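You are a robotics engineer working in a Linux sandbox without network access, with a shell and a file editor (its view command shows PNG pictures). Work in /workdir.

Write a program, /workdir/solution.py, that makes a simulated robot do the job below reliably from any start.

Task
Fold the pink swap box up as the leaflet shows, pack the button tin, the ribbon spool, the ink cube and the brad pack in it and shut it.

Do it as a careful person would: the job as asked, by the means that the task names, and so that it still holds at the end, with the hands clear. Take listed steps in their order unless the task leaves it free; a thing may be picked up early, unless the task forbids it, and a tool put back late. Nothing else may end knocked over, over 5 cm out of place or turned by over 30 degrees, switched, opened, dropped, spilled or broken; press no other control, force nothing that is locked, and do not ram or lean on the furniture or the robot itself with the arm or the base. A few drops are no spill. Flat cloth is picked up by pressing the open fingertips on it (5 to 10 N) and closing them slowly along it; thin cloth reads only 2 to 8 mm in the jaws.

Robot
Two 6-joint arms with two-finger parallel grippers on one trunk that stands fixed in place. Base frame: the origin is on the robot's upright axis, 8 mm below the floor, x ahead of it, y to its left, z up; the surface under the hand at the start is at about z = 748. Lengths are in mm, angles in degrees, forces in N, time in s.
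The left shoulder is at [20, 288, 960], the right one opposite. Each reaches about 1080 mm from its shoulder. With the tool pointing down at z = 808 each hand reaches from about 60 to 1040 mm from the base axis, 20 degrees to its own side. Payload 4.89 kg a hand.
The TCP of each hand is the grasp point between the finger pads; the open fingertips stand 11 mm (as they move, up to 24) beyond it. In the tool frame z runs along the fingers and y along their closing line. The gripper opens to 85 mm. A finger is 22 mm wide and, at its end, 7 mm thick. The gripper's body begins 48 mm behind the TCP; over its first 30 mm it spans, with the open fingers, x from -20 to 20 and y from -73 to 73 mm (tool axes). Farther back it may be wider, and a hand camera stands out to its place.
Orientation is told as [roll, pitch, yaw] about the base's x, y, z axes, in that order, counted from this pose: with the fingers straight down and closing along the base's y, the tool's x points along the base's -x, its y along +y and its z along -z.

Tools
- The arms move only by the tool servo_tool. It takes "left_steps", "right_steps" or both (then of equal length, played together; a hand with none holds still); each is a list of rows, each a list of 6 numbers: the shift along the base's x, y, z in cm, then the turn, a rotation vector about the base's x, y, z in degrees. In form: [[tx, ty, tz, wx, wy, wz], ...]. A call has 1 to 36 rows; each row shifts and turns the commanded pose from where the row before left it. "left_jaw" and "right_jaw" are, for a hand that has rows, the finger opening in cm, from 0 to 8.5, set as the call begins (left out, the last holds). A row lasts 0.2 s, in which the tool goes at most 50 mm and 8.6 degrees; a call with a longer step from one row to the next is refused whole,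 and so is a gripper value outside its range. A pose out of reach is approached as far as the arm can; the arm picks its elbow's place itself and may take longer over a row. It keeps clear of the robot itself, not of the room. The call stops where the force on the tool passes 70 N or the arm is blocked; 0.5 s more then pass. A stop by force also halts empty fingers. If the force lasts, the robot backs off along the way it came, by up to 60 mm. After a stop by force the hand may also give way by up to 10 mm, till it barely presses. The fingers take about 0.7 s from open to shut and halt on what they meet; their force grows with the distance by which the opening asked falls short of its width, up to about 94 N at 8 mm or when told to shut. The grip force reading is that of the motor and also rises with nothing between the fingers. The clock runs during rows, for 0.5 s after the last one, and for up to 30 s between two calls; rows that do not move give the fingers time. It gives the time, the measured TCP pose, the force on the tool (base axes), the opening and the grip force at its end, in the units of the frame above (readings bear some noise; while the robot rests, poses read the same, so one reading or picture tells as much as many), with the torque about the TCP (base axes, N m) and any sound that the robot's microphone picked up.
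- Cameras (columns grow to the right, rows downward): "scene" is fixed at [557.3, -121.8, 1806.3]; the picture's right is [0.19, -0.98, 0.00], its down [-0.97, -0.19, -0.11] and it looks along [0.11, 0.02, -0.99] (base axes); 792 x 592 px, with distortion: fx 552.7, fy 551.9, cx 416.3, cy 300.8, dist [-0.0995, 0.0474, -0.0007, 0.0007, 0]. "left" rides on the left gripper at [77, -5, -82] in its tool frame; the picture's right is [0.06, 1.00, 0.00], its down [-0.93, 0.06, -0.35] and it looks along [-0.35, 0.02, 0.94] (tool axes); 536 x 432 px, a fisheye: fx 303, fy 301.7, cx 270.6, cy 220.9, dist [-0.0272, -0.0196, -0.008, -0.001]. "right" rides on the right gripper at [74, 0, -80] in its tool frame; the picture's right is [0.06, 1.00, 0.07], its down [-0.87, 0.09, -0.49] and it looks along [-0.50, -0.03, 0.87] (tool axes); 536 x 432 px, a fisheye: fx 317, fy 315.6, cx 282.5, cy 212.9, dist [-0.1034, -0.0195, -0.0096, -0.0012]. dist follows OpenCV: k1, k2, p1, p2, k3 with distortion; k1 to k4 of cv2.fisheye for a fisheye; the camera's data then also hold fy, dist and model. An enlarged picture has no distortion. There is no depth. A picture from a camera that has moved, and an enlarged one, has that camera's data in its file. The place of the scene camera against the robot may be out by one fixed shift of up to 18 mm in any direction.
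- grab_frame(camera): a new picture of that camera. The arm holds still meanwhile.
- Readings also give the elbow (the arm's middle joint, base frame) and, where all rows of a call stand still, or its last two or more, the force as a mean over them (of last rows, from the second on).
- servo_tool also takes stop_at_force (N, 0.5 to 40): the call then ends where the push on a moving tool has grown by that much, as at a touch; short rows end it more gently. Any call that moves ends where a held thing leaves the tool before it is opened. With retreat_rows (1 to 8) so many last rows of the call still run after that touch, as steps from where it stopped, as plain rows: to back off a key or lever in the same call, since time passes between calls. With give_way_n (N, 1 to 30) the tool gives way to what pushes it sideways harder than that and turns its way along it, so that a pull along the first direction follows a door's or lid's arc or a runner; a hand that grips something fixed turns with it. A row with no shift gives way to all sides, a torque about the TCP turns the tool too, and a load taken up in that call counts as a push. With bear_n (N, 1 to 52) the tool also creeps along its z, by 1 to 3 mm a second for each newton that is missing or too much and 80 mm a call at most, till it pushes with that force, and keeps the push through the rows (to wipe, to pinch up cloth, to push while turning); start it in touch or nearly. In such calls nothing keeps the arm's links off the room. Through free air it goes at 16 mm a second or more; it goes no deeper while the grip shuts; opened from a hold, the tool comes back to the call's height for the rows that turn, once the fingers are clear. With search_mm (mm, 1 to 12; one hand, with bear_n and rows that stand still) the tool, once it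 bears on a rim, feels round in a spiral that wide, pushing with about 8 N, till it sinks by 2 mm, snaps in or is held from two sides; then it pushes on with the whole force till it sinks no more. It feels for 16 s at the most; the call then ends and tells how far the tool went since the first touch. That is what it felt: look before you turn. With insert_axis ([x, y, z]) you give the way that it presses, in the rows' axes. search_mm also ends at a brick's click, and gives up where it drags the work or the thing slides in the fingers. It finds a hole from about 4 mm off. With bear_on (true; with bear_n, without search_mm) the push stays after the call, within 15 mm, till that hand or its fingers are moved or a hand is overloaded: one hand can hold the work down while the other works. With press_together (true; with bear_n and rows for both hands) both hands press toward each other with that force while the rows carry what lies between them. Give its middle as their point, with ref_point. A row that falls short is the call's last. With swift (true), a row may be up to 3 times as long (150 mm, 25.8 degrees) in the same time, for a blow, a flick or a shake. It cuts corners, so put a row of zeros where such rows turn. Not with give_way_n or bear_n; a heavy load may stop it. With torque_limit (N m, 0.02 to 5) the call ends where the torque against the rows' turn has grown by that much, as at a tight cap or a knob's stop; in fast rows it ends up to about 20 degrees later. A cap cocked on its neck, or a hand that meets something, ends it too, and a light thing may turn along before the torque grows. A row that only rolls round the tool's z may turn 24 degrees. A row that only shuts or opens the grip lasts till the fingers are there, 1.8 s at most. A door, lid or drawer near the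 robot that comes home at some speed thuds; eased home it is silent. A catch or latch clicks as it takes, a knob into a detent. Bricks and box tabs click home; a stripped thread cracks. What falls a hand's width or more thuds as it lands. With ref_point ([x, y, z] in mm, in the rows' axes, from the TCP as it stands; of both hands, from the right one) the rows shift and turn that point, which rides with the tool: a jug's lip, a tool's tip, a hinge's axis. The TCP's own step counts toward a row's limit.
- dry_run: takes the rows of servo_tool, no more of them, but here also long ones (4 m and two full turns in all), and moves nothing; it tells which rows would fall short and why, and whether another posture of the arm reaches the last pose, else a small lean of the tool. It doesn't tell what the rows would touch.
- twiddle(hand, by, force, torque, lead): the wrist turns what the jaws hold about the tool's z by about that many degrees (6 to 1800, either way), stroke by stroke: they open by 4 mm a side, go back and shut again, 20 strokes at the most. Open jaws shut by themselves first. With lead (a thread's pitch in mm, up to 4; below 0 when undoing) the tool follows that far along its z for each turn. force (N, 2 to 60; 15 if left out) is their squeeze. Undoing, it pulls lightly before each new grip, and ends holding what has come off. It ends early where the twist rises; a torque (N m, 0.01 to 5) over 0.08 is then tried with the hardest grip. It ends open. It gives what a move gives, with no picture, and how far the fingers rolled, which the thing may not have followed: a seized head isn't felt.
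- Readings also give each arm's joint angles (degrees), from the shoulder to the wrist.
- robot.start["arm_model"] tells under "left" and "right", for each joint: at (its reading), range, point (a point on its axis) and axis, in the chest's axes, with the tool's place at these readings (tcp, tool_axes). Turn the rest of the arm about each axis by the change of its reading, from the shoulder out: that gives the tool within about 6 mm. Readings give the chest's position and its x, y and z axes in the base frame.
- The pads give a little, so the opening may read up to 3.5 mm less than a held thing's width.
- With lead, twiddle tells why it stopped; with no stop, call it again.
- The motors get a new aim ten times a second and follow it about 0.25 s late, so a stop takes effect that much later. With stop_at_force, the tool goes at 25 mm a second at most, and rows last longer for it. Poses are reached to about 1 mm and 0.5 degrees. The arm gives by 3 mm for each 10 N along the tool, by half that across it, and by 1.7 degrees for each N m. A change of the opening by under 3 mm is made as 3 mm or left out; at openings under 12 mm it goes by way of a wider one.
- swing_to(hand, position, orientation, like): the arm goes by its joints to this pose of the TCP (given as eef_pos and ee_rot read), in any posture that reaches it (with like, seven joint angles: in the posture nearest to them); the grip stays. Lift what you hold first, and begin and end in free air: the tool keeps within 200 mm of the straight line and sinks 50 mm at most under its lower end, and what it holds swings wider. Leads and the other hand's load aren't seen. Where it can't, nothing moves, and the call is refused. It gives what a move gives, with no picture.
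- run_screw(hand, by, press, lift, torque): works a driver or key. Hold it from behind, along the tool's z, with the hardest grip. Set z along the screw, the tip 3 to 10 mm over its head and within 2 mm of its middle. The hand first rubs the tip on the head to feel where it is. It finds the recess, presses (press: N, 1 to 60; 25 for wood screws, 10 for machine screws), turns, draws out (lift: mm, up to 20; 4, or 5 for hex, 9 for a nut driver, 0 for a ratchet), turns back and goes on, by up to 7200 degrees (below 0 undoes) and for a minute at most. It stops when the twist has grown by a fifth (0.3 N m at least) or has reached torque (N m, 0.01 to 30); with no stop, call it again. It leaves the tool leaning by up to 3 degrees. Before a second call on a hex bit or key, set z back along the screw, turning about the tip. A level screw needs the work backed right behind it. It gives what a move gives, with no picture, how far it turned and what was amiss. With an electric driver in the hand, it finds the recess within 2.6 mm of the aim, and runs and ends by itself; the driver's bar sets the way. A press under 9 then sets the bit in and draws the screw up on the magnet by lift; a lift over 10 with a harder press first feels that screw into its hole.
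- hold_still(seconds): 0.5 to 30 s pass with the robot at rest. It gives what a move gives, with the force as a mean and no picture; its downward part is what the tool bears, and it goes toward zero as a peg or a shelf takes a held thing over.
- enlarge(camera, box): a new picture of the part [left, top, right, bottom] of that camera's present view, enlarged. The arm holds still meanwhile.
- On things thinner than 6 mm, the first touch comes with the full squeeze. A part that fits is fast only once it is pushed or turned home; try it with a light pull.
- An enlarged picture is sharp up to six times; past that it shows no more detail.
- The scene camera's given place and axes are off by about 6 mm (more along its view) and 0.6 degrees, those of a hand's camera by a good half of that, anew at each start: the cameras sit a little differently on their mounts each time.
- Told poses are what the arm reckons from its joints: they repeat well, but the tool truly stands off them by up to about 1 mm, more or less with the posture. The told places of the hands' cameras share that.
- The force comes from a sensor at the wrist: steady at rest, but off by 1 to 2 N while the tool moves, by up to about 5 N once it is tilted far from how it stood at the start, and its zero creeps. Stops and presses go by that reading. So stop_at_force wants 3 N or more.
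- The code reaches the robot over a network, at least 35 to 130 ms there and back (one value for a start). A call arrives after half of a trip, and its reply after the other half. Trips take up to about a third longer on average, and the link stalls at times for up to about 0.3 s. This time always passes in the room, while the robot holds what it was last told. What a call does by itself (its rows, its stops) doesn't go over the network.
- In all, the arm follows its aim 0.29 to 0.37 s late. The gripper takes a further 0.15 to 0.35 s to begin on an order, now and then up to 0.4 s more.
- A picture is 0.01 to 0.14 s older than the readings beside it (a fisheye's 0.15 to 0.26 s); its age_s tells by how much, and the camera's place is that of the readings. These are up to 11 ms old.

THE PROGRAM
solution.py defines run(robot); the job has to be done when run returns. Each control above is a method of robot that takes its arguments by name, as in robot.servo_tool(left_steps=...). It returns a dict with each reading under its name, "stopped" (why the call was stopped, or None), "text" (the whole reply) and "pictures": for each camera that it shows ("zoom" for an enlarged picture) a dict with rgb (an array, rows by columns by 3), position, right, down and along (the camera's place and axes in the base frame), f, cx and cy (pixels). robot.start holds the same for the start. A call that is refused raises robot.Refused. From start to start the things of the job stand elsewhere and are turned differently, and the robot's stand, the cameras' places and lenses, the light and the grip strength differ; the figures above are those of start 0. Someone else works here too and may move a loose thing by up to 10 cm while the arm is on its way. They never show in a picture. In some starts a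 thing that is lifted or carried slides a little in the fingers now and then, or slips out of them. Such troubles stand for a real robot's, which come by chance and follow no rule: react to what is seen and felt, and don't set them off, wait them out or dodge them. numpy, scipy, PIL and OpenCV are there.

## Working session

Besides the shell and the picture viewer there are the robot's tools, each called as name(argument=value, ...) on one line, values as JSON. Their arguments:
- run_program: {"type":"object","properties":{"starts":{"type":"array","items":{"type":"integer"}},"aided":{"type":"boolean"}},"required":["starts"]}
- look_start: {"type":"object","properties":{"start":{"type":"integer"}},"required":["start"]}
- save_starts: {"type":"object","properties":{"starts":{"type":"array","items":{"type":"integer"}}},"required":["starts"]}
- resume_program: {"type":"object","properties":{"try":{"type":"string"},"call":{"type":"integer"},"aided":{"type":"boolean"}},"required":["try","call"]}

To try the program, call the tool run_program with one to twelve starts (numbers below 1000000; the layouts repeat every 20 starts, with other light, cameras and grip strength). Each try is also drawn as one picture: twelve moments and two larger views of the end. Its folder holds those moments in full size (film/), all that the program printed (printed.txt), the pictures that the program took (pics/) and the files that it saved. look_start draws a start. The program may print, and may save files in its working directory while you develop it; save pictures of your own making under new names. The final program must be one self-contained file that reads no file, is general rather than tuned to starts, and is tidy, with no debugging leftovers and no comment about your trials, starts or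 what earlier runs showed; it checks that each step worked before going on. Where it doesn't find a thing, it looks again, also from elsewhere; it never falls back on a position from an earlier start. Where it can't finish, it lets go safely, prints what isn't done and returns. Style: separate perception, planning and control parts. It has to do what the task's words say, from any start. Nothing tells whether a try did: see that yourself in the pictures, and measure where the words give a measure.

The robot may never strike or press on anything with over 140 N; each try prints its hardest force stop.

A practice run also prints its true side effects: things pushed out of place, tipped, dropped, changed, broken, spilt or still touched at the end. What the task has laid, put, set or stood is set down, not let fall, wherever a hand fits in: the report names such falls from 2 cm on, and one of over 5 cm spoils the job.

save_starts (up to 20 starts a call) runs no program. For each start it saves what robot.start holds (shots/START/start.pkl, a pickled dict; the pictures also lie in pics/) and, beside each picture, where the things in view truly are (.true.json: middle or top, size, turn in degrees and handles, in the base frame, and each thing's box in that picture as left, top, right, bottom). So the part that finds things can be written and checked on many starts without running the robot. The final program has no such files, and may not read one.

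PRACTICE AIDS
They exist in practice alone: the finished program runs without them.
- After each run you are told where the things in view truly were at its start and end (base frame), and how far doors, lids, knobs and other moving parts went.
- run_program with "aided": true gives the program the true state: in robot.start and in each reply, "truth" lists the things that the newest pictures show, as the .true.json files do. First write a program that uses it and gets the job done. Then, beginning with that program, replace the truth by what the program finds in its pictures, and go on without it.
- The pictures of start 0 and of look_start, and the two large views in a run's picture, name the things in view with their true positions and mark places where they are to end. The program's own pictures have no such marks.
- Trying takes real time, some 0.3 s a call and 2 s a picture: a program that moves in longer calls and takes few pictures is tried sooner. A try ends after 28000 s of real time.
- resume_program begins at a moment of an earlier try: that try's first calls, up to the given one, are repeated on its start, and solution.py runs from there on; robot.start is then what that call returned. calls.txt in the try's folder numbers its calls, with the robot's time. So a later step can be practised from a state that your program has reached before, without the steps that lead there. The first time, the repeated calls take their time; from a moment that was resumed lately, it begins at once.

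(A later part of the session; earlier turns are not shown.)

View /workdir/dev/m.png

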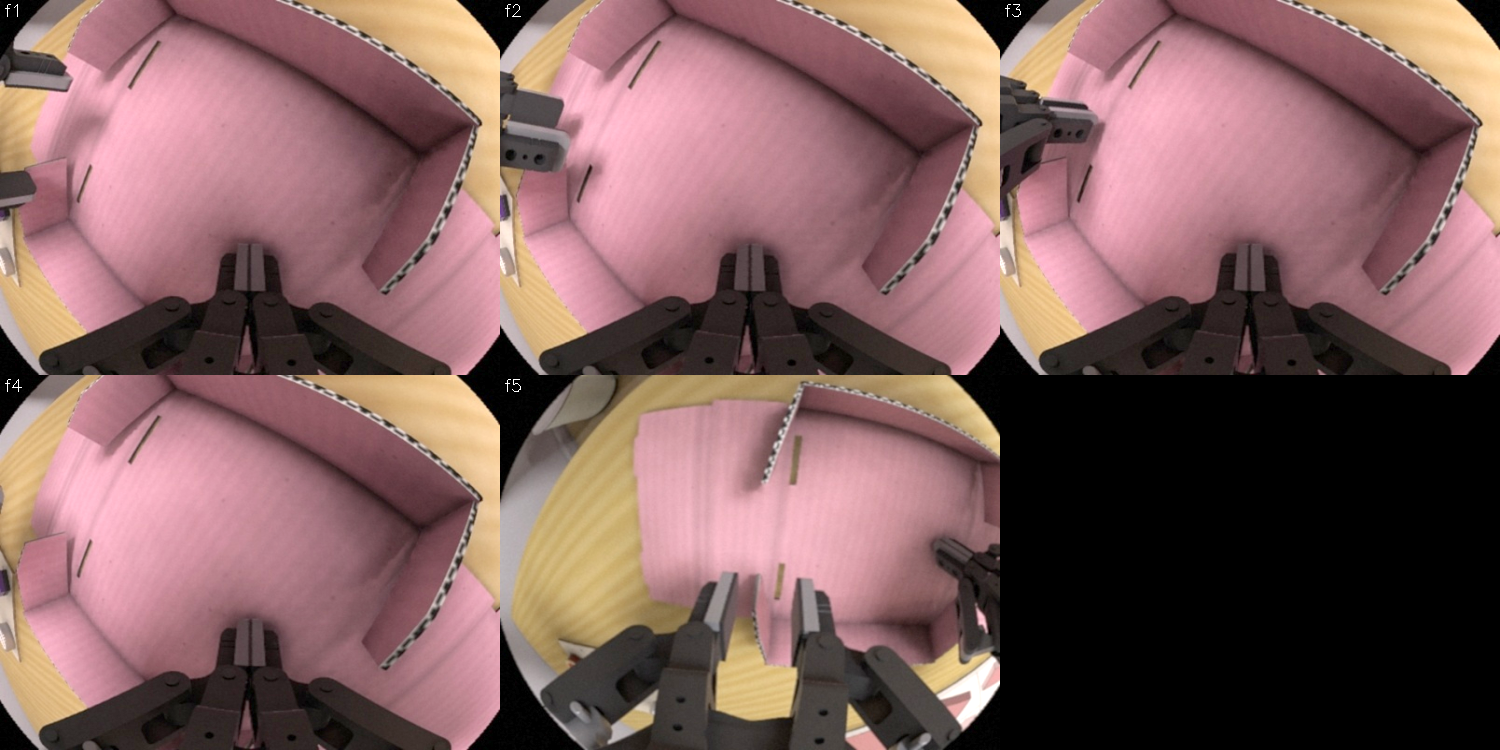

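```bash
cd /workdir && ls -la && ls dev && cat dev/lib0.py && cat dev/ops0.py && cat last.sh
```

```text
total 48
drwxr-xr-x  7 agent agent  4096 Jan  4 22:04 .
drwxr-xr-x 22 root  root   4096 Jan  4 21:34 ..
drwxr-xr-x  2 agent agent  4096 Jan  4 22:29 dev
-rwxr-xr-x  1 agent agent    70 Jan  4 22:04 last.sh
drwxr-xr-x  2 agent agent  4096 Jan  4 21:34 pics
drwxr-xr-x 17 agent agent  4096 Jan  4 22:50 runs
drwxr-xr-x 32 agent agent  4096 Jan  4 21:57 shots
-rw-r--r--  1 agent agent 13116 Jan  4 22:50 solution.py
drwxr-xr-x  3 agent agent  4096 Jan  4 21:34 start0
blank.png
leaf.png
lib0.py
m.png
mont.py
ops0.py
r.png
rect0.py
scenes0.png
scenes12.png
scenes18.png
scenes6.png
scenesB.png
import numpy as np, pickle, cv2, json
from scipy.spatial.transform import Rotation as Rot
np.set_printoptions(precision=1,suppress=True,linewidth=200)
R0=np.diag([-1.,1,-1])
def rot(axis,deg):
    a=np.array(axis,float);return Rot.from_rotvec(a/np.linalg.norm(a)*np.radians(deg)).as_matrix()
def unit(v):
    v=np.array(v,float);return v/np.linalg.norm(v)
def frame(z,x):
    z=unit(z);x=np.array(x,float);x=unit(x-z*(x@z));return np.stack([x,np.cross(z,x),z],1)
class Bot:
    def __init__(s,robot):
        s.robot=robot;s.r=robot.start;s.cmd={h:s.pose(h) for h in('left','right')};s.n=0
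    def pose(s,h):
        return np.array(s.r[h+'_eef_pos'],float),Rot.from_euler('xyz',s.r[h+'_ee_rot'],degrees=True).as_matrix()@R0
    def f(s,h): return np.array(s.r[h+'_ft_force'])
    def play(s,tracks,jaw={},**kw):
        n=max(len(t) for t in tracks.values())
        rows={}
        for h,t in tracks.items():
            t=list(t)+[t[-1]]*(n-len(t));p,R=s.cmd[h];rows[h]=[]
            for q,Q in t:
                rows[h].append([*((q-p)/10).tolist(),*Rot.from_matrix(Q@R.T).as_rotvec(degrees=True).tolist()]);p,R=q,Q
            s.cmd[h]=(p,R)
        for i in range(0,n,36):
            a={h+'_steps':r[i:i+36] for h,r in rows.items()}
            if i==0:a.update({h+'_jaw':v/10 for h,v in jaw.items()})
            s.r=s.robot.servo_tool(**a,**kw);s.n+=1
            extra=[l for l in s.r['text'].split('\n') if not l.startswith(('left','right','chest','t:'))]
            extra=[l for l in extra if 'as much as was asked' not in l and 'stops so far' not in l]
            if extra: print('   >>',extra)
            if s.r['stopped'] or kw:
                for h in tracks:s.cmd[h]=s.pose(h)
            if s.r['stopped']: break
        return s.r
    def track(s,h,way,step=45,turn=8):
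        p,R=s.cmd[h];out=[]
        for q,Q in way:
            q=np.array(q,float);w=Rot.from_matrix(Q@R.T).as_rotvec(degrees=True)
            n=max(1,int(np.ceil(max(np.linalg.norm(q-p)/step,np.linalg.norm(w)/turn))))
            out+=[(p+(q-p)*k/n,Rot.from_rotvec(w*k/n,degrees=True).as_matrix()@R) for k in range(1,n+1)];p,R=q,Q
        return out
    def go(s,ways,step=45,turn=8,jaw={},**kw):
        return s.play({h:s.track(h,w,step,turn) for h,w in ways.items()},jaw,**kw)
    def by(s,h,d,**kw):
        p,R=s.cmd[h];return s.go({h:[(p+d,R)]},**kw)
    def zoom(s,P,half,name,cam='scene'):
        c=s.robot.start['pictures']['scene'] if 'scene' in s.robot.start.get('pictures',{}) else None
        if c is None:
            c=s.robot.grab_frame(camera='scene')['pictures']['scene'];s.n+=1;s.robot.start.setdefault('pictures',{})['scene']=c
        d=np.array(P)-c['position'];z=d@c['along'];u=c['f']*(d@c['right'])/z+c['cx'];v=c['f']*(d@c['down'])/z+c['cy'];k=half*c['f']/z
        r=s.robot.enlarge(camera='scene',box=[int(max(0,u-k*4/3)),int(max(0,v-k)),int(min(792,u+k*4/3)),int(min(592,v+k))]);s.n+=1
        s.save(r['pictures']['zoom'],name);s.tr=r.get('truth');return r
    def snap(s,cam,name):
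        r=s.robot.grab_frame(camera=cam);s.n+=1;s.save(r['pictures'][cam],name);s.tr=r.get('truth');return r
    def save(s,p,name):
        cv2.imwrite(name+'.jpg',p['rgb'][...,::-1]);pickle.dump(p,open(name+'.pkl','wb'))
def angles(tr):
    out=[]
    for x in tr or []:
        if 'moves' in x: out.append(''.join(w[0] for w in x['name'][14:].split())+'=%g'%x['now'])
        elif x['name']=='pink swap box': out.append('box%s yaw%g tilt%g'%([int(v) for v in x['centre']],x['yaw'],x['tilt']))
    return ' '.join(out)
PIV={'back wall':(0,81.5),'front wall':(0,-81.5),'left side':(-91.5,0),'right side':(91.5,0)}
FLAT={'left back ear':(-116.4,106.3),'right back ear':(116.4,106.3),'left front ear':(-116.5,-107.4),'right front ear':(116.5,-107.4),'inner wall':(0,-162.9),'lid':(0,208.3),'left lid wing':(-106.1,211.6),'right lid wing':(106.1,211.6),'lid flap':(0,305.5),'wall top':(0,-135.1)}
class Box:
    def __init__(s,tr,z0=None,flat=False):
        A=[];Bq=[]
        for x in tr:
            n=x['name'][14:]
            if x['name']=='pink swap box':A.append((0,0));Bq.append(x['centre'][:2]);zz=x['foot_top_z'][0];y0=x['yaw']
            elif n in PIV:A.append(PIV[n]);Bq.append(x['pivot'][:2])
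            elif flat and n in FLAT:A.append(FLAT[n]);Bq.append(x['centre'][:2])
        A=np.array(A,float)@[1,1j];Bq=np.array(Bq,float)@[1,1j]
        a=np.angle(np.sum((Bq-Bq.mean())*np.conj(A-A.mean()))+3300*np.exp(1j*np.radians(y0)));c=Bq.mean()-A.mean()*np.exp(1j*a)
        s.yaw=np.degrees(a);s.R=rot([0,0,1],s.yaw);s.c=np.array([c.real,c.imag,zz if z0 is None else z0])
    def pose(s,pt,R,off=(0,0,23.7)):
        Q=s.R@R;return s.c+s.R@np.array(pt,float)-Q@np.array(off,float),Q
    def local(s,pose,off=(0,0,23.7)):
        return s.R.T@(pose[0]+pose[1]@np.array(off,float)-s.c)
def lean(dirdeg,tilt,camdeg):
    """tool whose body leans toward dirdeg by tilt, camera toward camdeg"""
    d=np.radians(dirdeg)
    return rot([-np.sin(d),np.cos(d),0],tilt)@rot([0,0,1],camdeg-180)@R0
def ang(tr,keys):
    a=angles(tr).split();return ' '.join(w for k in keys.split() for w in a if w.split('=')[0]==k)
def boxs(tr): return ' '.join(angles(tr).split()[:5])
import time,copy
Z0=747.7
def turned(B,phi):
    F=copy.copy(B);F.R=B.R@rot([0,0,1],phi);return F
OTHER={'left':'right','right':'left'}
def side(b,B,h,phi,dwell):
    F=turned(B,phi);o=OTHER[h];cam=180-phi;sg=1 if phi==0 else -1;key='rs' if phi==0 else 'ls'
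    L=lean(180,20,cam);Rr=lean(0,0,cam);off=(11*sg,0,18.8)
    def rep(t,k=key): print(t,(F.R.T@b.f(h)),ang(b.r['truth'],k),end=' | ')
    b.go({k:[(b.cmd[k][0]*[1,1,0]+[0,0,Z0+110],b.cmd[k][1])] for k in OTHER})
    b.go({o:[F.pose([-30,0,90],L),F.pose([-30,0,12],L)],h:[F.pose([150,0,90],Rr,off),F.pose([150,0,10],Rr,off)]},jaw={o:0,h:60})
    b.by(o,[0,0,-20],step=3,stop_at_force=4)
    hx=91.8
    A=(11*sg,33.5*sg,18.8);Bf=(11*sg,-33.5*sg,18.8)
    def at(a,yaw,roll,off,r=50.3-4,dz=0): return F.pose([hx+r*np.cos(np.radians(a)),off[1]*sg,z0+dz+r*np.sin(np.radians(a))],rot([0,0,1],yaw)@rot([1,0,0],roll)@Rr,off)
    z0=0
    b.go({h:[at(0,5,0,A,56,4)]})
    b.by(h,[0,0,-20],step=2,stop_at_force=4);z0=F.local(b.pose(h),A)[2]-0.2
    b.cmd[o]=b.pose(o);b.by(o,F.R@[-2,0,-12],step=5)
    b.go({h:[at(0,5,0,A),at(0,5,0,A),at(7,5,4.5,A),at(7,0,4.5,A)]+[at(a,-5,4.5,Bf,dz=-5.2) for a in (7,20,30,45,60)]},step=4,turn=2.5);rep(60)
    def ar(a,r=36): return F.pose([hx+r*np.cos(np.radians(a))+1.5,0,1.5+r*np.sin(np.radians(a))],Rr,off)
    for d in dwell:
        b.go({h:[ar(x) for x in (90,105,120,135,144)]},step=15);rep('in')
        if d: t=time.time();b.r=b.robot.hold_still(seconds=d);b.n+=1;rep('%d real %.1f'%(d,time.time()-t))
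        b.go({h:[ar(x) for x in (135,120,105,90)]+[F.pose([125,0,30],Rr,off)]},step=20);rep('rel');print()
    return F,Rr
def ears(b,F,Rr,h,dwell,keys):
  hx=91.5
  def rep(t): print(t,(F.R.T@b.f(h)),ang(b.r['truth'],keys),end=' | ')
  for s,dw in zip((1,-1),dwell):
    def ear(a,r=40,z=22,gap=0):
        a=np.radians(a);d=np.array([-np.sin(a),np.cos(a)]);n=np.array([np.cos(a),np.sin(a)])
        return F.pose([*(np.array([hx,78.3])+r*d+n*(1.5+gap+max(abs(n[0])*11+abs(n[1])*6,abs(n[0])*7+abs(n[1])*12)))*[1,s],z],Rr)
    b.by(h,[0,0,50],jaw={h:0})
    b.go({h:[ear(-30,z=70),ear(-30),ear(0)]+[ear(x) for x in range(0,61,15)]})
    for d in dw:
        b.go({h:[ear(x) for x in range(60,136,15)]});rep('in')
        if d: b.r=b.robot.hold_still(seconds=d);b.n+=1;rep(d)
        b.go({h:[ear(x) for x in range(135,29,-15)]});rep('rel');print()
def tipl(g): return float(np.interp(g,[0,20,40,60,75,85],[23.7,23.9,22.2,18.8,14.8,11]))
def up(b,z): b.go({k:[(b.cmd[k][0]*[1,1,0]+[0,0,Z0+z],b.cmd[k][1])] for k in OTHER})
def lift(b,F,h,cam,hx,R,hold,L,keys,angs=((20,10),(30,20),(45,35),(60,45))):
    o=OTHER[h];sg=1 if cam==180 else -1;Rr=lean(0,0,cam)
    A=(11*sg,33.5*sg,18.8);Bf=(11*sg,-33.5*sg,18.8)
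    def rep(t): print(t,(F.R.T@b.f(h)),ang(b.r['truth'],keys),end=' | ')
    def at(a,yaw,roll,off,r=R-4,dz=0,tilt=0): return F.pose([hx+r*np.cos(np.radians(a)),off[1]*sg+vo,z0+dz+r*np.sin(np.radians(a))],rot([0,0,1],yaw)@rot([1,0,0],roll)@lean(0,tilt,cam),off)
    z0=0;vo=12 if R<200 else 0
    b.go({o:[F.pose([*hold,90],L),F.pose([*hold,12],L)],h:[at(0,5,0,A,R+6,90),at(0,5,0,A,R+6,5)]},jaw={o:0,h:60})
    b.by(o,[0,0,-20],step=3,stop_at_force=4)
    b.by(h,[0,0,-20],step=2,stop_at_force=4);z0=F.local(b.pose(h),A)[2]-0.2
    b.cmd[o]=b.pose(o);b.by(o,F.R@[-2,0,-12],step=5)
    a0=np.degrees(8/R)
    b.go({h:[at(0,5,0,A)]},step=4);rep(0)
    b.go({h:[at(a0,5,6,A)]},step=4,turn=2.5);rep('A')
    b.go({h:[at(a0,0,6,A),at(a0,-5,6,Bf,dz=-7,r=R-6)]},step=4,turn=2.5);rep('B')
    for a,t in angs:
        b.go({h:[at(a,-5,6,Bf,dz=-7,tilt=t,r=R-8)]},step=8,turn=4);rep(a)
def front(b,B,h):
    F=turned(B,-90);keys='fw wt iw rs ls rfe lfe';o=OTHER[h]
    def rep(t): print(t,(F.R.T@b.f(h)),ang(b.r['truth'],keys),b.r[h+'_opening'],b.r[h+'_grasp_force'])
    lift(b,F,h,0,81.5,106.5,(-50,0),lean(180,25,270),'fw wt iw')
    off=(-11,0,18.8)
    b.go({h:[F.pose([98,0,62],lean(0,35,0),off),F.pose([83,0,42],lean(0,20,0),off)]},step=10);rep('up')
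    b.snap(o,'f1')
    b.go({h:[F.pose([160,0,60],lean(0,20,0),off)]});rep('rel')
    def two(x,z,g,t): return F.pose([x,0,z],lean(0,t,270),(0,g/2*np.sign(-(lean(0,0,270)@[0,1,0])[0]),tipl(g)))
    b.go({h:[two(175,60,45,20)]},jaw={h:45})
    print('call',b.n)
    b.go({h:[two(135,70,45,20),two(89,88,45,20)]},step=15);rep('top')
    b.go({h:[two(70,86,45,20),two(52,75,45,20)]},step=10);rep('45')
    b.go({h:[two(43,63,45,20),two(41,53,45,20)]},step=10);rep('flat');b.snap(o,'f2')
    b.go({h:[two(40,38,45,10)]},step=8);rep('down')
    for g,z in ((37,28),(29,22),(21,18),(14,16),(9,16)):
        b.go({h:[two(83.5-g,z,g,0)]*2},jaw={h:g},step=8);rep(g)
    b.snap(o,'f3')
    b.go({h:[two(83.5-g,z,g,0)]*2},jaw={h:25});rep('open')
    b.by(h,[0,0,70]);rep('clear');b.snap(o,'f4');b.snap(h,'f5')
def front(b,B,h):
    F=turned(B,-90);keys='fw wt iw rs ls rfe lfe';o=OTHER[h]
    def rep(t):
        print(t,(F.R.T@b.f(h)),ang(b.r['truth'],keys),b.r[h+'_opening'],b.r[h+'_grasp_force'])
        if np.linalg.norm(b.f(h))>25: b.snap(o,'f8');b.snap(h,'f9');raise Quit()
    lift(b,F,h,0,81.5,106.5,(-50,0),lean(180,25,300),'fw wt iw',angs=((15,0),))
    off=(-11,0,18.8);V=lean(0,0,0)
    for p in [(160,55),(135,80),(112,90),(84,93),(60,85),(46,72),(41,56),(44,42),(50,32)]:
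        b.go({h:[F.pose([p[0],0,p[1]],V,off)]},step=12);rep(p)
    b.r=b.robot.hold_still(seconds=4);b.n+=1;rep('dwell')
    b.snap(o,'f1')
    b.go({h:[F.pose([p[0],0,p[1]],V,off) for p in [(44,50),(60,85),(100,105)]]},step=20);rep('rel')
    print('call',b.n)
    def two(x,z,g,t): return F.pose([x,0,z],lean(0,t,270),(0,g/2*np.sign(-(lean(0,0,270)@[0,1,0])[0]),tipl(g)))
    b.go({h:[two(125,105,45,20),two(125,70,45,20)]},jaw={h:45})
    b.go({h:[two(85,70,45,20)]},step=15);rep('top')
    b.go({h:[two(60,64,45,20)]},step=10);rep('45')
    b.go({h:[two(45,56,45,20),two(43,50,45,20)]},step=10);rep('flat');b.snap(o,'f2')
    b.go({h:[two(41,38,45,10)]},step=8);rep('down')
    for g,z in ((37,28),(29,22),(21,18),(14,16),(9,16)):
        b.go({h:[two(83.5-g,z,g,0)]*2},jaw={h:g},step=8);rep(g)
    b.snap(o,'f3')
    b.go({h:[two(83.5-g,z,g,0)]*2},jaw={h:25});rep('open')
    b.by(h,[0,0,70]);rep('clear');b.snap(o,'f4');b.snap(h,'f5')
class Quit(Exception): pass
def run(robot):
    t=time.time();b=Bot(robot)
    try: main(b,robot)
    except Quit: print('QUIT')
    print(angles(b.r['truth']),b.n,time.time()-t)
    print(' '*3000)
def front(b,B,h):
    F=turned(B,-90);keys='fw wt iw rs ls rfe lfe';o=OTHER[h]
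    def rep(t):
        print(t,(F.R.T@b.f(h))[::2],ang(b.r['truth'],keys),b.r[h+'_opening'],b.r[h+'_grasp_force'])
        if np.linalg.norm(b.f(h))>35: b.snap(o,'f8');b.snap(h,'f9');raise Quit()
    lift(b,F,h,0,81.5,106.5,(-50,0),lean(180,25,300),'fw wt iw',angs=((12,0),))
    off=(-11,0,18.8);V=lean(0,0,0)
    for p in [(163,43,0),(148,56,5),(132,63,10),(115,65,15),(98,72,10),(78,77,5),(58,72,0),(47,58,0)]:
        b.go({h:[F.pose([p[0],0,p[1]],lean(180,p[2],0),off)]},step=12);rep(p)
    b.r=b.robot.hold_still(seconds=4);b.n+=1;rep('dwell')
    b.snap(o,'f1')
    b.go({h:[F.pose([p[0],0,p[1]],V,off) for p in [(60,85),(100,110)]]},step=20);rep('rel')
    print('call',b.n)
    def two(x,z,g,t): return F.pose([x,0,z],lean(0,t,270),(0,g/2*np.sign(-(lean(0,0,270)@[0,1,0])[0]),tipl(g)))
    b.go({h:[two(130,110,45,20),two(130,78,45,20)]},jaw={h:45})
    b.go({h:[two(85,80,45,20)]},step=15);rep('top')
    b.go({h:[two(58,72,45,20)]},step=10);rep('45')
    b.go({h:[two(47,56,45,20),two(44,50,45,20)]},step=10);rep('flat');b.snap(o,'f2')
    b.go({h:[two(41,42,45,10)]},step=8);rep('down')
    b.go({h:[two(39.5,34,45,0)]},step=8);rep('down')
    for g,z in ((37,28),(29,22),(21,18),(14,16),(9,16)):
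        b.go({h:[two(83.5-g,z,g,0)]*2},jaw={h:g},step=8);rep(g)
    b.snap(o,'f3')
    b.go({h:[two(83.5-g,z,g,0)]*2},jaw={h:25});rep('open')
    b.by(h,[0,0,70]);rep('clear');b.snap(o,'f4');b.snap(h,'f5')
#!/bin/bash
ls -d /workdir/runs/* | sort -V | tail -${1:-1} | head -1
```

View /workdir/start0/pics/000_scene.png

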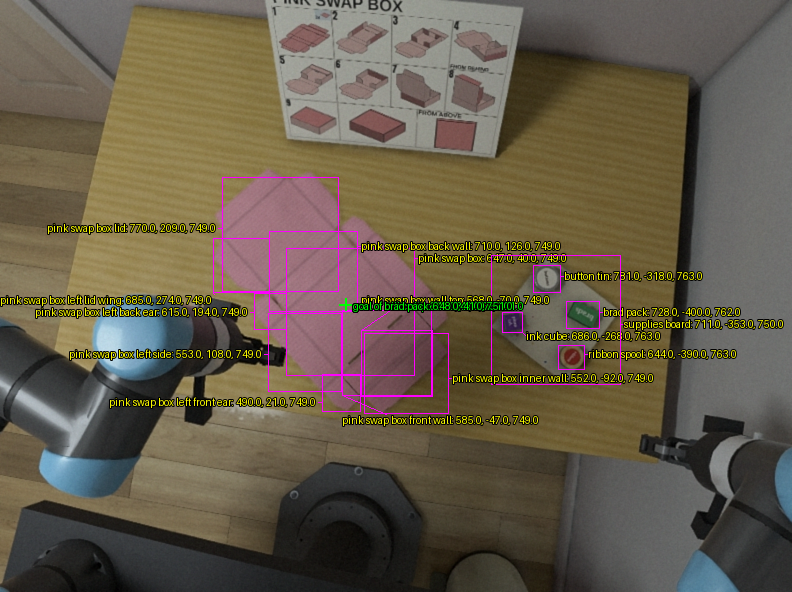

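View /workdir/dev/leaf.png

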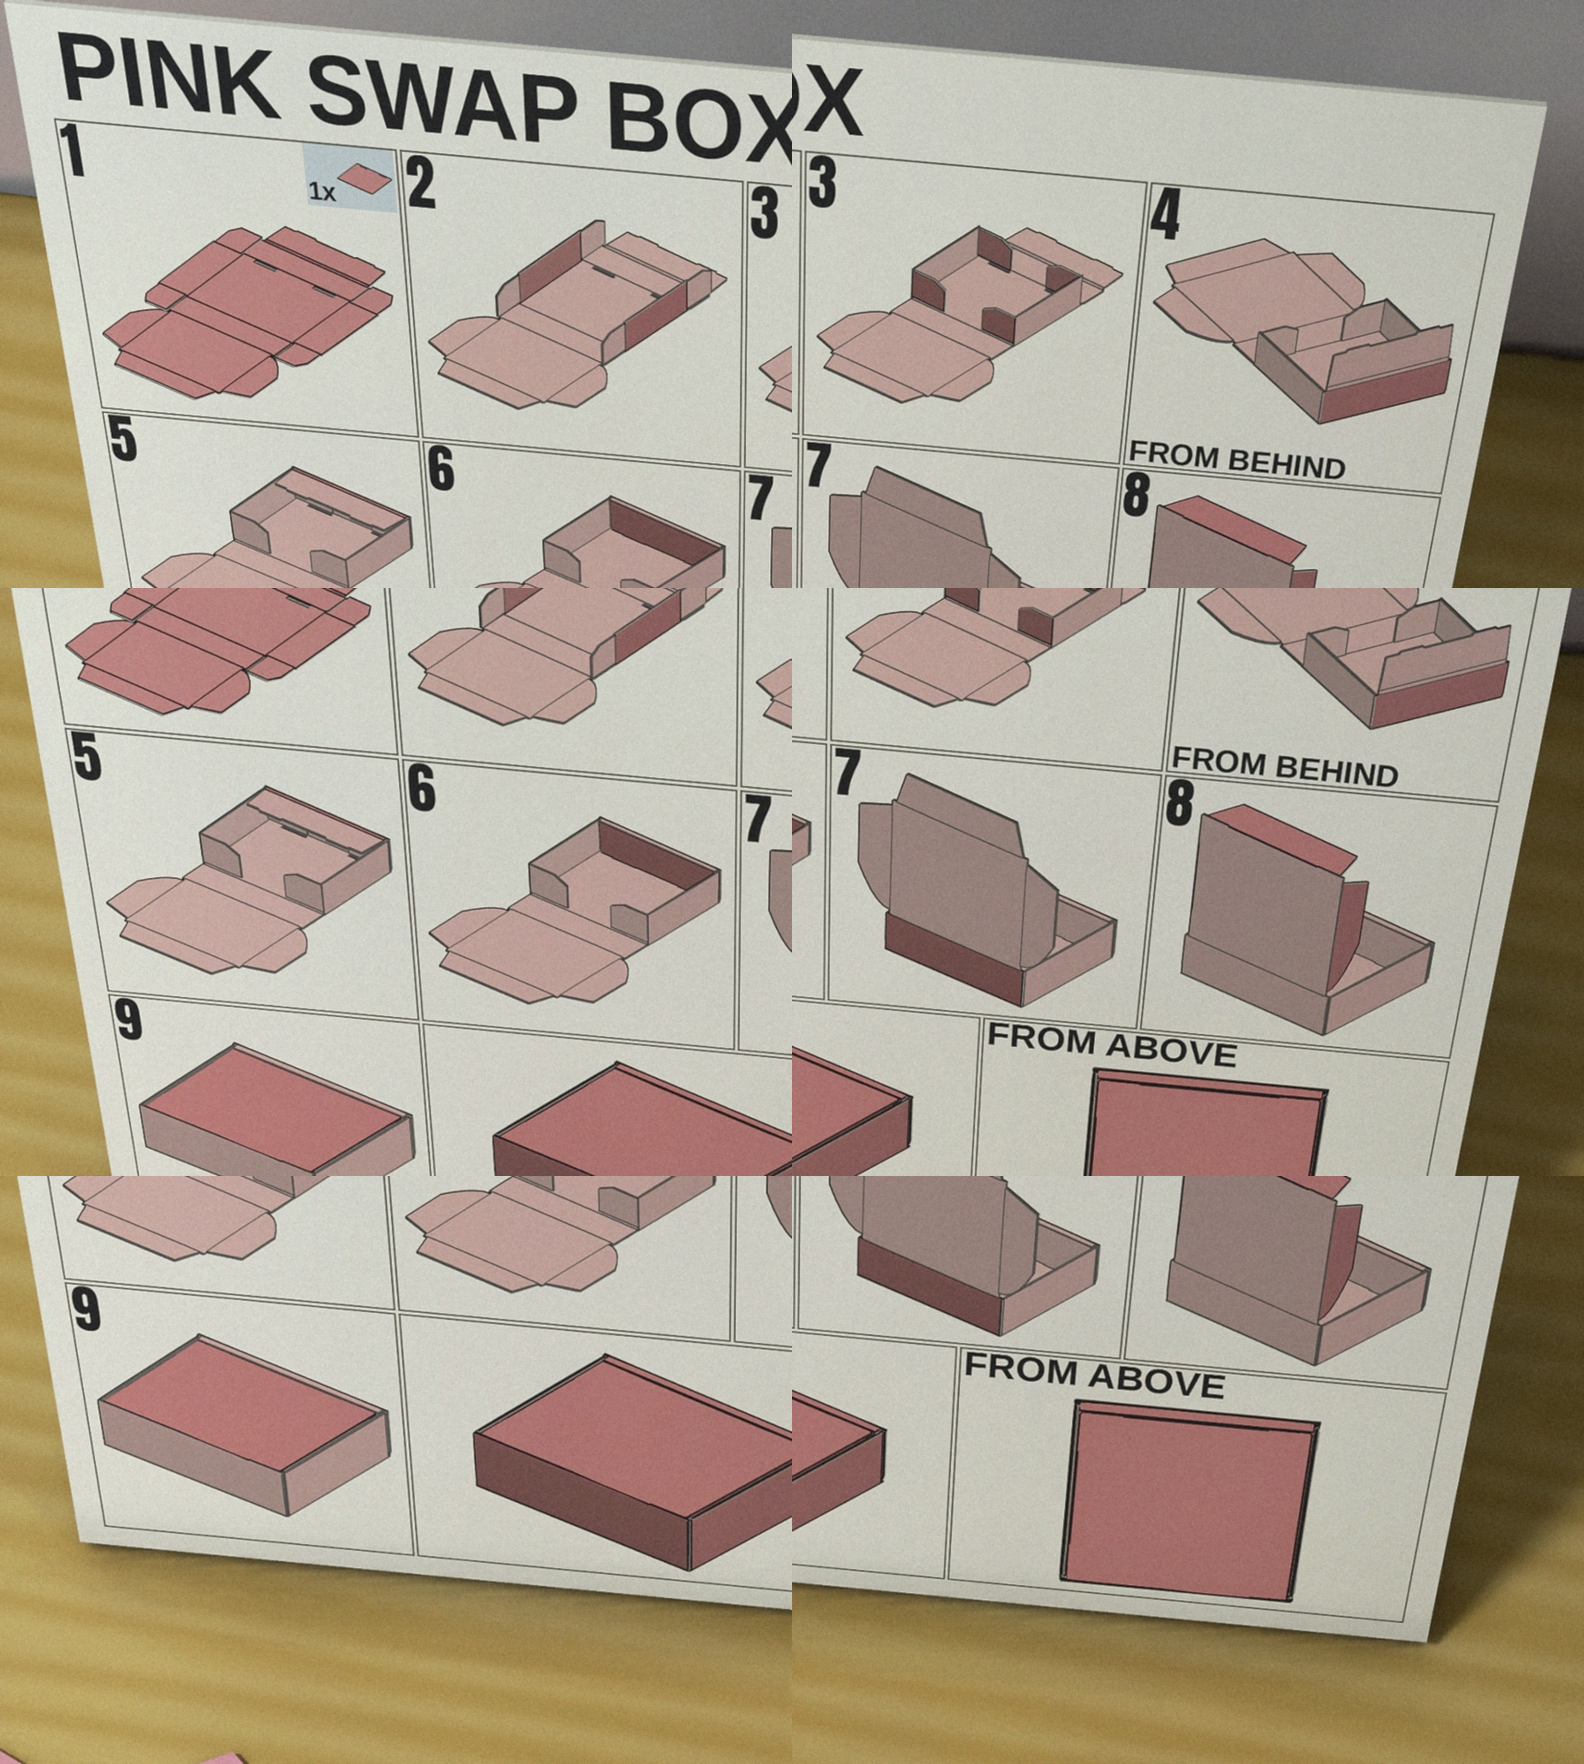

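View /workdir/dev/blank.png

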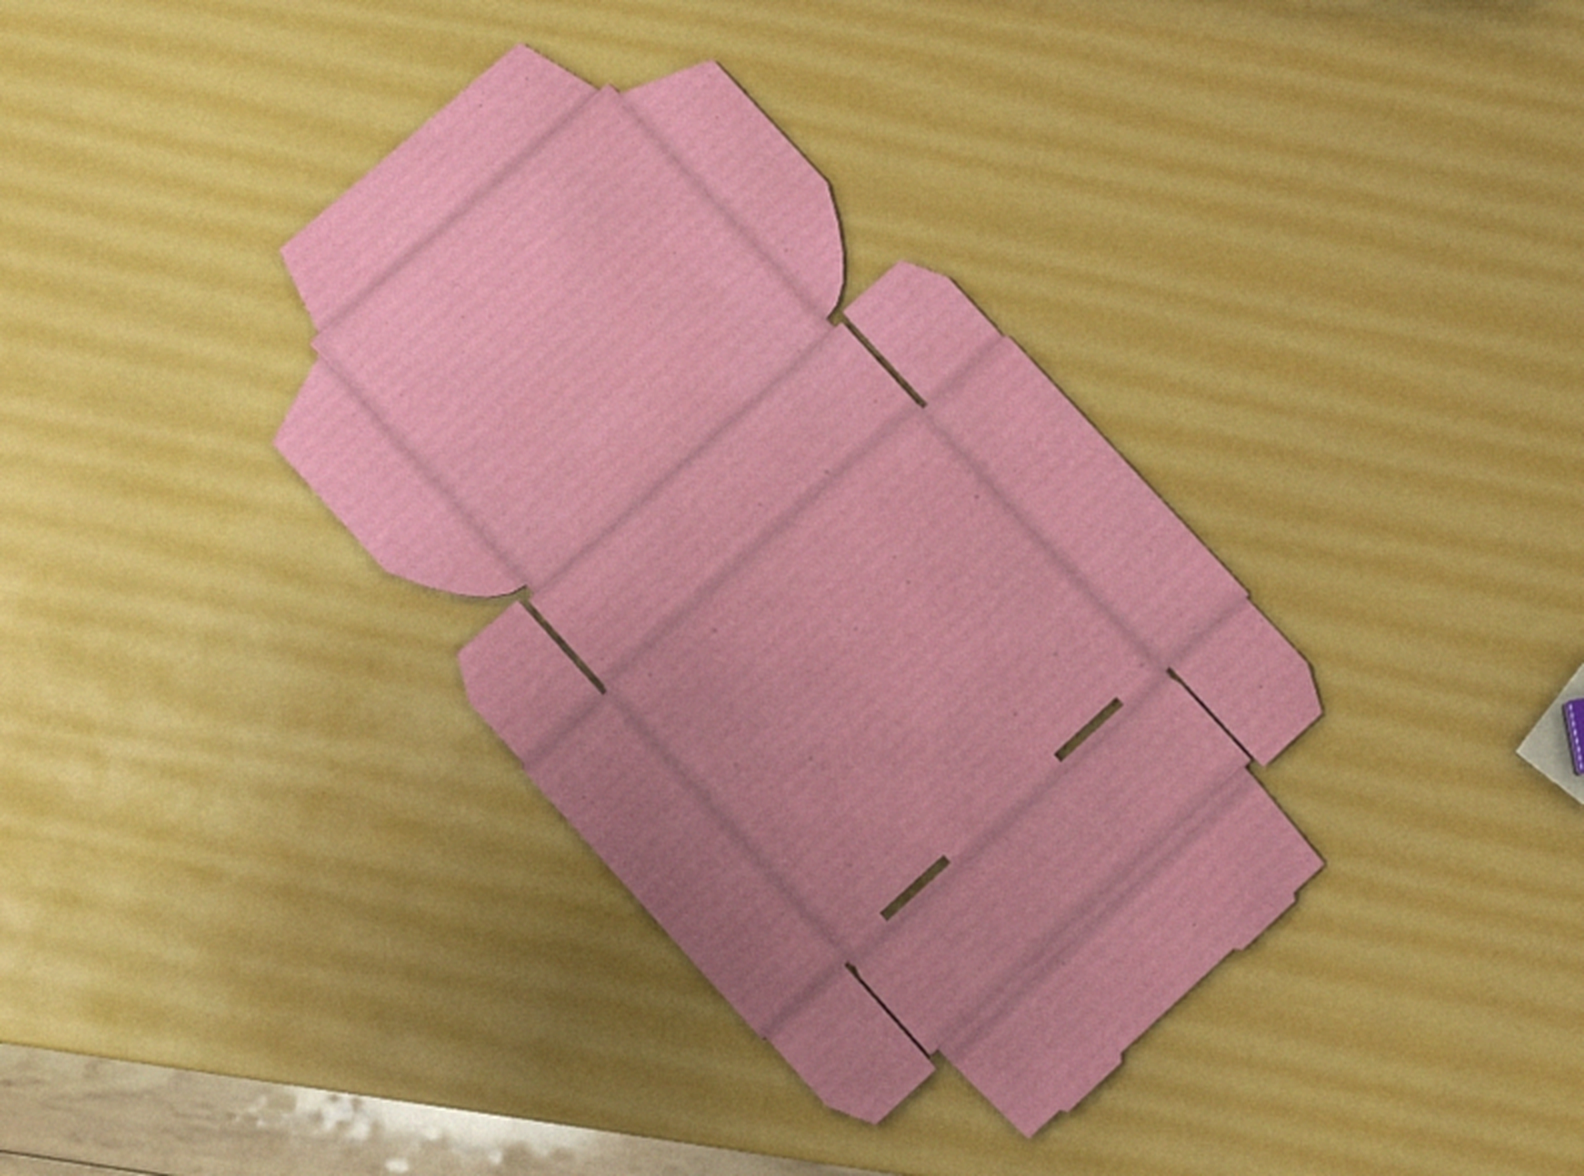

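```bash
cd /workdir && cat dev/rect0.py dev/mont.py; ls runs runs/015*; ls runs/015*/* | head -50; cat shots/0/pics/*scene*.true.json | head -150; tail -20 solution.py
```

```text
import pickle,numpy as np,cv2
p=pickle.load(open('/workdir/runs/002_start0/z.pkl','rb'))['blank']
a=np.radians(-35.9);c=np.array([647.3,40,750.7]);R=np.array([[np.cos(a),-np.sin(a),0],[np.sin(a),np.cos(a),0],[0,0,1]])
s=3
ys=np.arange(-210,350,1/s);xs=np.arange(-160,160,1/s)
Y,X=np.meshgrid(ys,xs)
P=np.stack([X,Y,0*X],-1)@R.T+c-p['position']
u=p['f']*(P@p['right'])/(P@p['along'])+p['cx'];v=p['f']*(P@p['down'])/(P@p['along'])+p['cy']
im=cv2.remap(p['rgb'],u.astype('f'),v.astype('f'),cv2.INTER_CUBIC)
im=np.clip(im*1.5,0,255).astype('uint8')
m=cv2.GaussianBlur(im[...,2].astype('f')-im[...,1],(0,0),1.5)>-20
cs,_=cv2.findContours(m.astype('uint8'),cv2.RETR_LIST,cv2.CHAIN_APPROX_NONE)
for k in sorted(cs,key=len)[-3:]:
    q=cv2.approxPolyDP(k,2.2,True)[:,0]
    print([(round(xs[b],1).item(),round(ys[a],1).item()) for a,b in q])
cv2.imwrite('/workdir/dev/r.png',im[...,::-1])
import sys,glob,cv2,numpy as np,os
# usage: mont.py cols width files...
cols=int(sys.argv[1]);w=int(sys.argv[2]);fs=sys.argv[3:]
h=w*3//4;rows=(len(fs)+cols-1)//cols
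M=np.zeros((rows*h,cols*w,3),'uint8')
for i,f in enumerate(fs):
    im=cv2.resize(cv2.imread(f),(w,h),interpolation=cv2.INTER_AREA)
    im=(255*np.clip(im/max(60,np.percentile(im,99.5)),0,1)**0.8).astype('uint8')
    cv2.putText(im,os.path.basename(f)[:-4],(4,16),0,0.55,(0,0,0),3);cv2.putText(im,os.path.basename(f)[:-4],(4,16),0,0.55,(255,255,255),1)
    M[i//cols*h:i//cols*h+h,i%cols*w:i%cols*w+w]=im
cv2.imwrite('/workdir/dev/m.png',M)
runs:
002_start0
004_start0
005_start0
006_start0
007_start0
008_start0
009_start0
010_start0
010_start20
010_start7
011_start0
012_start0
013_start0
014_start0
015_start0

runs/015_start0:
calls.txt
f1.jpg
f1.pkl
f2.jpg
f2.pkl
f3.jpg
f3.pkl
f4.jpg
f4.pkl
f5.jpg
f5.pkl
film
film.png
pics
printed.txt
solution.py
runs/015_start0/calls.txt
runs/015_start0/f1.jpg
runs/015_start0/f1.pkl
runs/015_start0/f2.jpg
runs/015_start0/f2.pkl
runs/015_start0/f3.jpg
runs/015_start0/f3.pkl
runs/015_start0/f4.jpg
runs/015_start0/f4.pkl
runs/015_start0/f5.jpg
runs/015_start0/f5.pkl
runs/015_start0/film.png
runs/015_start0/printed.txt
runs/015_start0/solution.py

runs/015_start0/film:
00_112s.png
01_118s.png
02_118s.png
03_125s.png
04_132s.png
05_132s.png
06_140s.png
07_140s.png
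08_148s.png
09_155s.png
10_155s.png
11_160s.png

runs/015_start0/pics:
080_left.json
080_left.png
087_left.json
087_left.png
096_left.json
096_left.png
099_left.json
099_left.png
100_right.json
100_right.png
{"time_s": 0.0, "things": [{"name": "pink swap box", "centre": [647.0, 40.0, 749.0], "size": [183.0, 163.0, 3.0], "yaw": -36.0, "tilt": 0, "foot_top_z": [748.0, 751.0], "box": [286, 248, 414, 375]}, {"name": "button tin", "centre": [781.0, -318.0, 763.0], "size": [49.0, 49.0, 20.0], "yaw": -160.0, "tilt": 0, "foot_top_z": [753.0, 774.0], "box": [533, 265, 560, 292]}, {"name": "pink swap box inside", "top": [648.0, 41.0, 751.0], "size": [156.0, 126.0], "yaw": -36.0}, {"name": "ribbon spool", "centre": [644.0, -390.0, 763.0], "size": [44.0, 44.0, 19.0], "yaw": 150.0, "tilt": 0, "foot_top_z": [753.0, 773.0], "box": [558, 345, 584, 369]}, {"name": "ink cube", "centre": [686.0, -268.0, 763.0], "size": [32.0, 32.0, 20.0], "yaw": -159.0, "tilt": 0, "foot_top_z": [753.0, 773.0], "box": [502, 312, 522, 332]}, {"name": "brad pack", "centre": [728.0, -400.0, 762.0], "size": [51.0, 33.0, 17.0], "yaw": 73.0, "tilt": 0, "foot_top_z": [753.0, 770.0], "box": [566, 301, 599, 328]}, {"name": "pink swap box left side", "centre": [553.0, 108.0, 749.0], "moves": "turns", "axis": [0.59, 0.81, 0.0], "pivot": [573.0, 94.0, 749.0], "now": 0.0, "shut_open": [90.0, 0.0], "box": [268, 313, 341, 391]}, {"name": "pink swap box left back ear", "centre": [615.0, 194.0, 749.0], "handles": [[636.0, 206.0, 749.0]], "moves": "turns", "axis": [0.81, -0.59, 0.0], "pivot": [598.0, 172.0, 749.0], "now": 0.0, "shut_open": [90.0, 0.0], "box": [254, 293, 286, 329]}, {"name": "pink swap box left front ear", "centre": [490.0, 21.0, 749.0], "handles": [[485.0, -3.0, 749.0]], "moves": "turns", "axis": [-0.81, 0.59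, 0.0], "pivot": [507.0, 45.0, 749.0], "now": -0.0, "shut_open": [90.0, 0.0], "box": [322, 374, 360, 411]}, {"name": "pink swap box back wall", "centre": [710.0, 126.0, 749.0], "moves": "turns", "axis": [0.81, -0.59, 0.0], "pivot": [695.0, 106.0, 749.0], "now": -0.0, "shut_open": [90.0, 0.0], "box": [269, 231, 357, 311]}, {"name": "pink swap box front wall", "centre": [585.0, -47.0, 749.0], "moves": "turns", "axis": [-0.81, 0.59, 0.0], "pivot": [600.0, -26.0, 749.0], "now": -0.0, "shut_open": [90.0, 0.0], "box": [342, 310, 431, 395]}, {"name": "pink swap box left lid wing", "centre": [685.0, 274.0, 749.0], "handles": [[680.0, 292.0, 749.0]], "moves": "turns", "axis": [0.59, 0.81, 0.0], "pivot": [699.0, 260.0, 749.0], "now": 0.0, "shut_open": [90.0, 0.0], "box": [213, 238, 269, 292]}, {"name": "supplies board", "centre": [711.0, -353.0, 750.0], "size": [179.0, 179.0, 6.0], "yaw": 154.0, "tilt": 0, "foot_top_z": [748.0, 753.0], "box": [491, 255, 620, 384]}, {"name": "pink swap box wall top", "centre": [568.0, -70.0, 749.0], "moves": "turns", "axis": [-0.81, 0.59, 0.0], "pivot": [570.0, -67.0, 749.0], "now": -0.0, "shut_open": [90.0, 0.0], "box": [361, 330, 432, 396]}, {"name": "pink swap box inner wall", "centre": [552.0, -92.0, 749.0], "handles": [[542.0, -106.0, 749.0]], "moves": "turns", "axis": [-0.81, 0.59, 0.0], "pivot": [566.0, -72.0, 749.0], "now": -0.0, "shut_open": [90.0, 0.0], "box": [364, 333, 448, 413]}, {"name": "pink swap box lid", "centre": [770.0, 209.0, 749.0], "moves": "turns", "axis": [0.81, -0.59, 0.0], "pivot": [725.0, 147.0, 749.0], "now": 0.0, "shut_open": [90.0, 0.0], "box": [222, 177, 338, 291]}]}        b.go({h:[F.pose([p[0],0,p[1]],lean(180,p[2],0),off)]},step=12);rep(p)
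    b.r=b.robot.hold_still(seconds=4);b.n+=1;rep('dwell')
    b.snap(o,'f1')
    b.go({h:[F.pose([p[0],0,p[1]],V,off) for p in [(60,85),(100,110)]]},step=20);rep('rel')
    print('call',b.n)
    def two(x,z,g,t): return F.pose([x,0,z],lean(0,t,270),(0,g/2*np.sign(-(lean(0,0,270)@[0,1,0])[0]),tipl(g)))
    b.go({h:[two(130,110,45,20),two(130,78,45,20)]},jaw={h:45})
    b.go({h:[two(85,80,45,20)]},step=15);rep('top')
    b.go({h:[two(58,72,45,20)]},step=10);rep('45')
    b.go({h:[two(47,56,45,20),two(44,50,45,20)]},step=10);rep('flat');b.snap(o,'f2')
    b.go({h:[two(41,42,45,10)]},step=8);rep('down')
    b.go({h:[two(39.5,34,45,0)]},step=8);rep('down')
    for g,z in ((37,28),(29,22),(21,18),(14,16),(9,16)):
        b.go({h:[two(83.5-g,z,g,0)]*2},jaw={h:g},step=8);rep(g)
    b.snap(o,'f3')
    b.go({h:[two(83.5-g,z,g,0)]*2},jaw={h:25});rep('open')
    b.by(h,[0,0,70]);rep('clear');b.snap(o,'f4');b.snap(h,'f5')
def main(b,robot):
    B=Box(b.r['truth'],Z0)
    front(b,B,'right')
```

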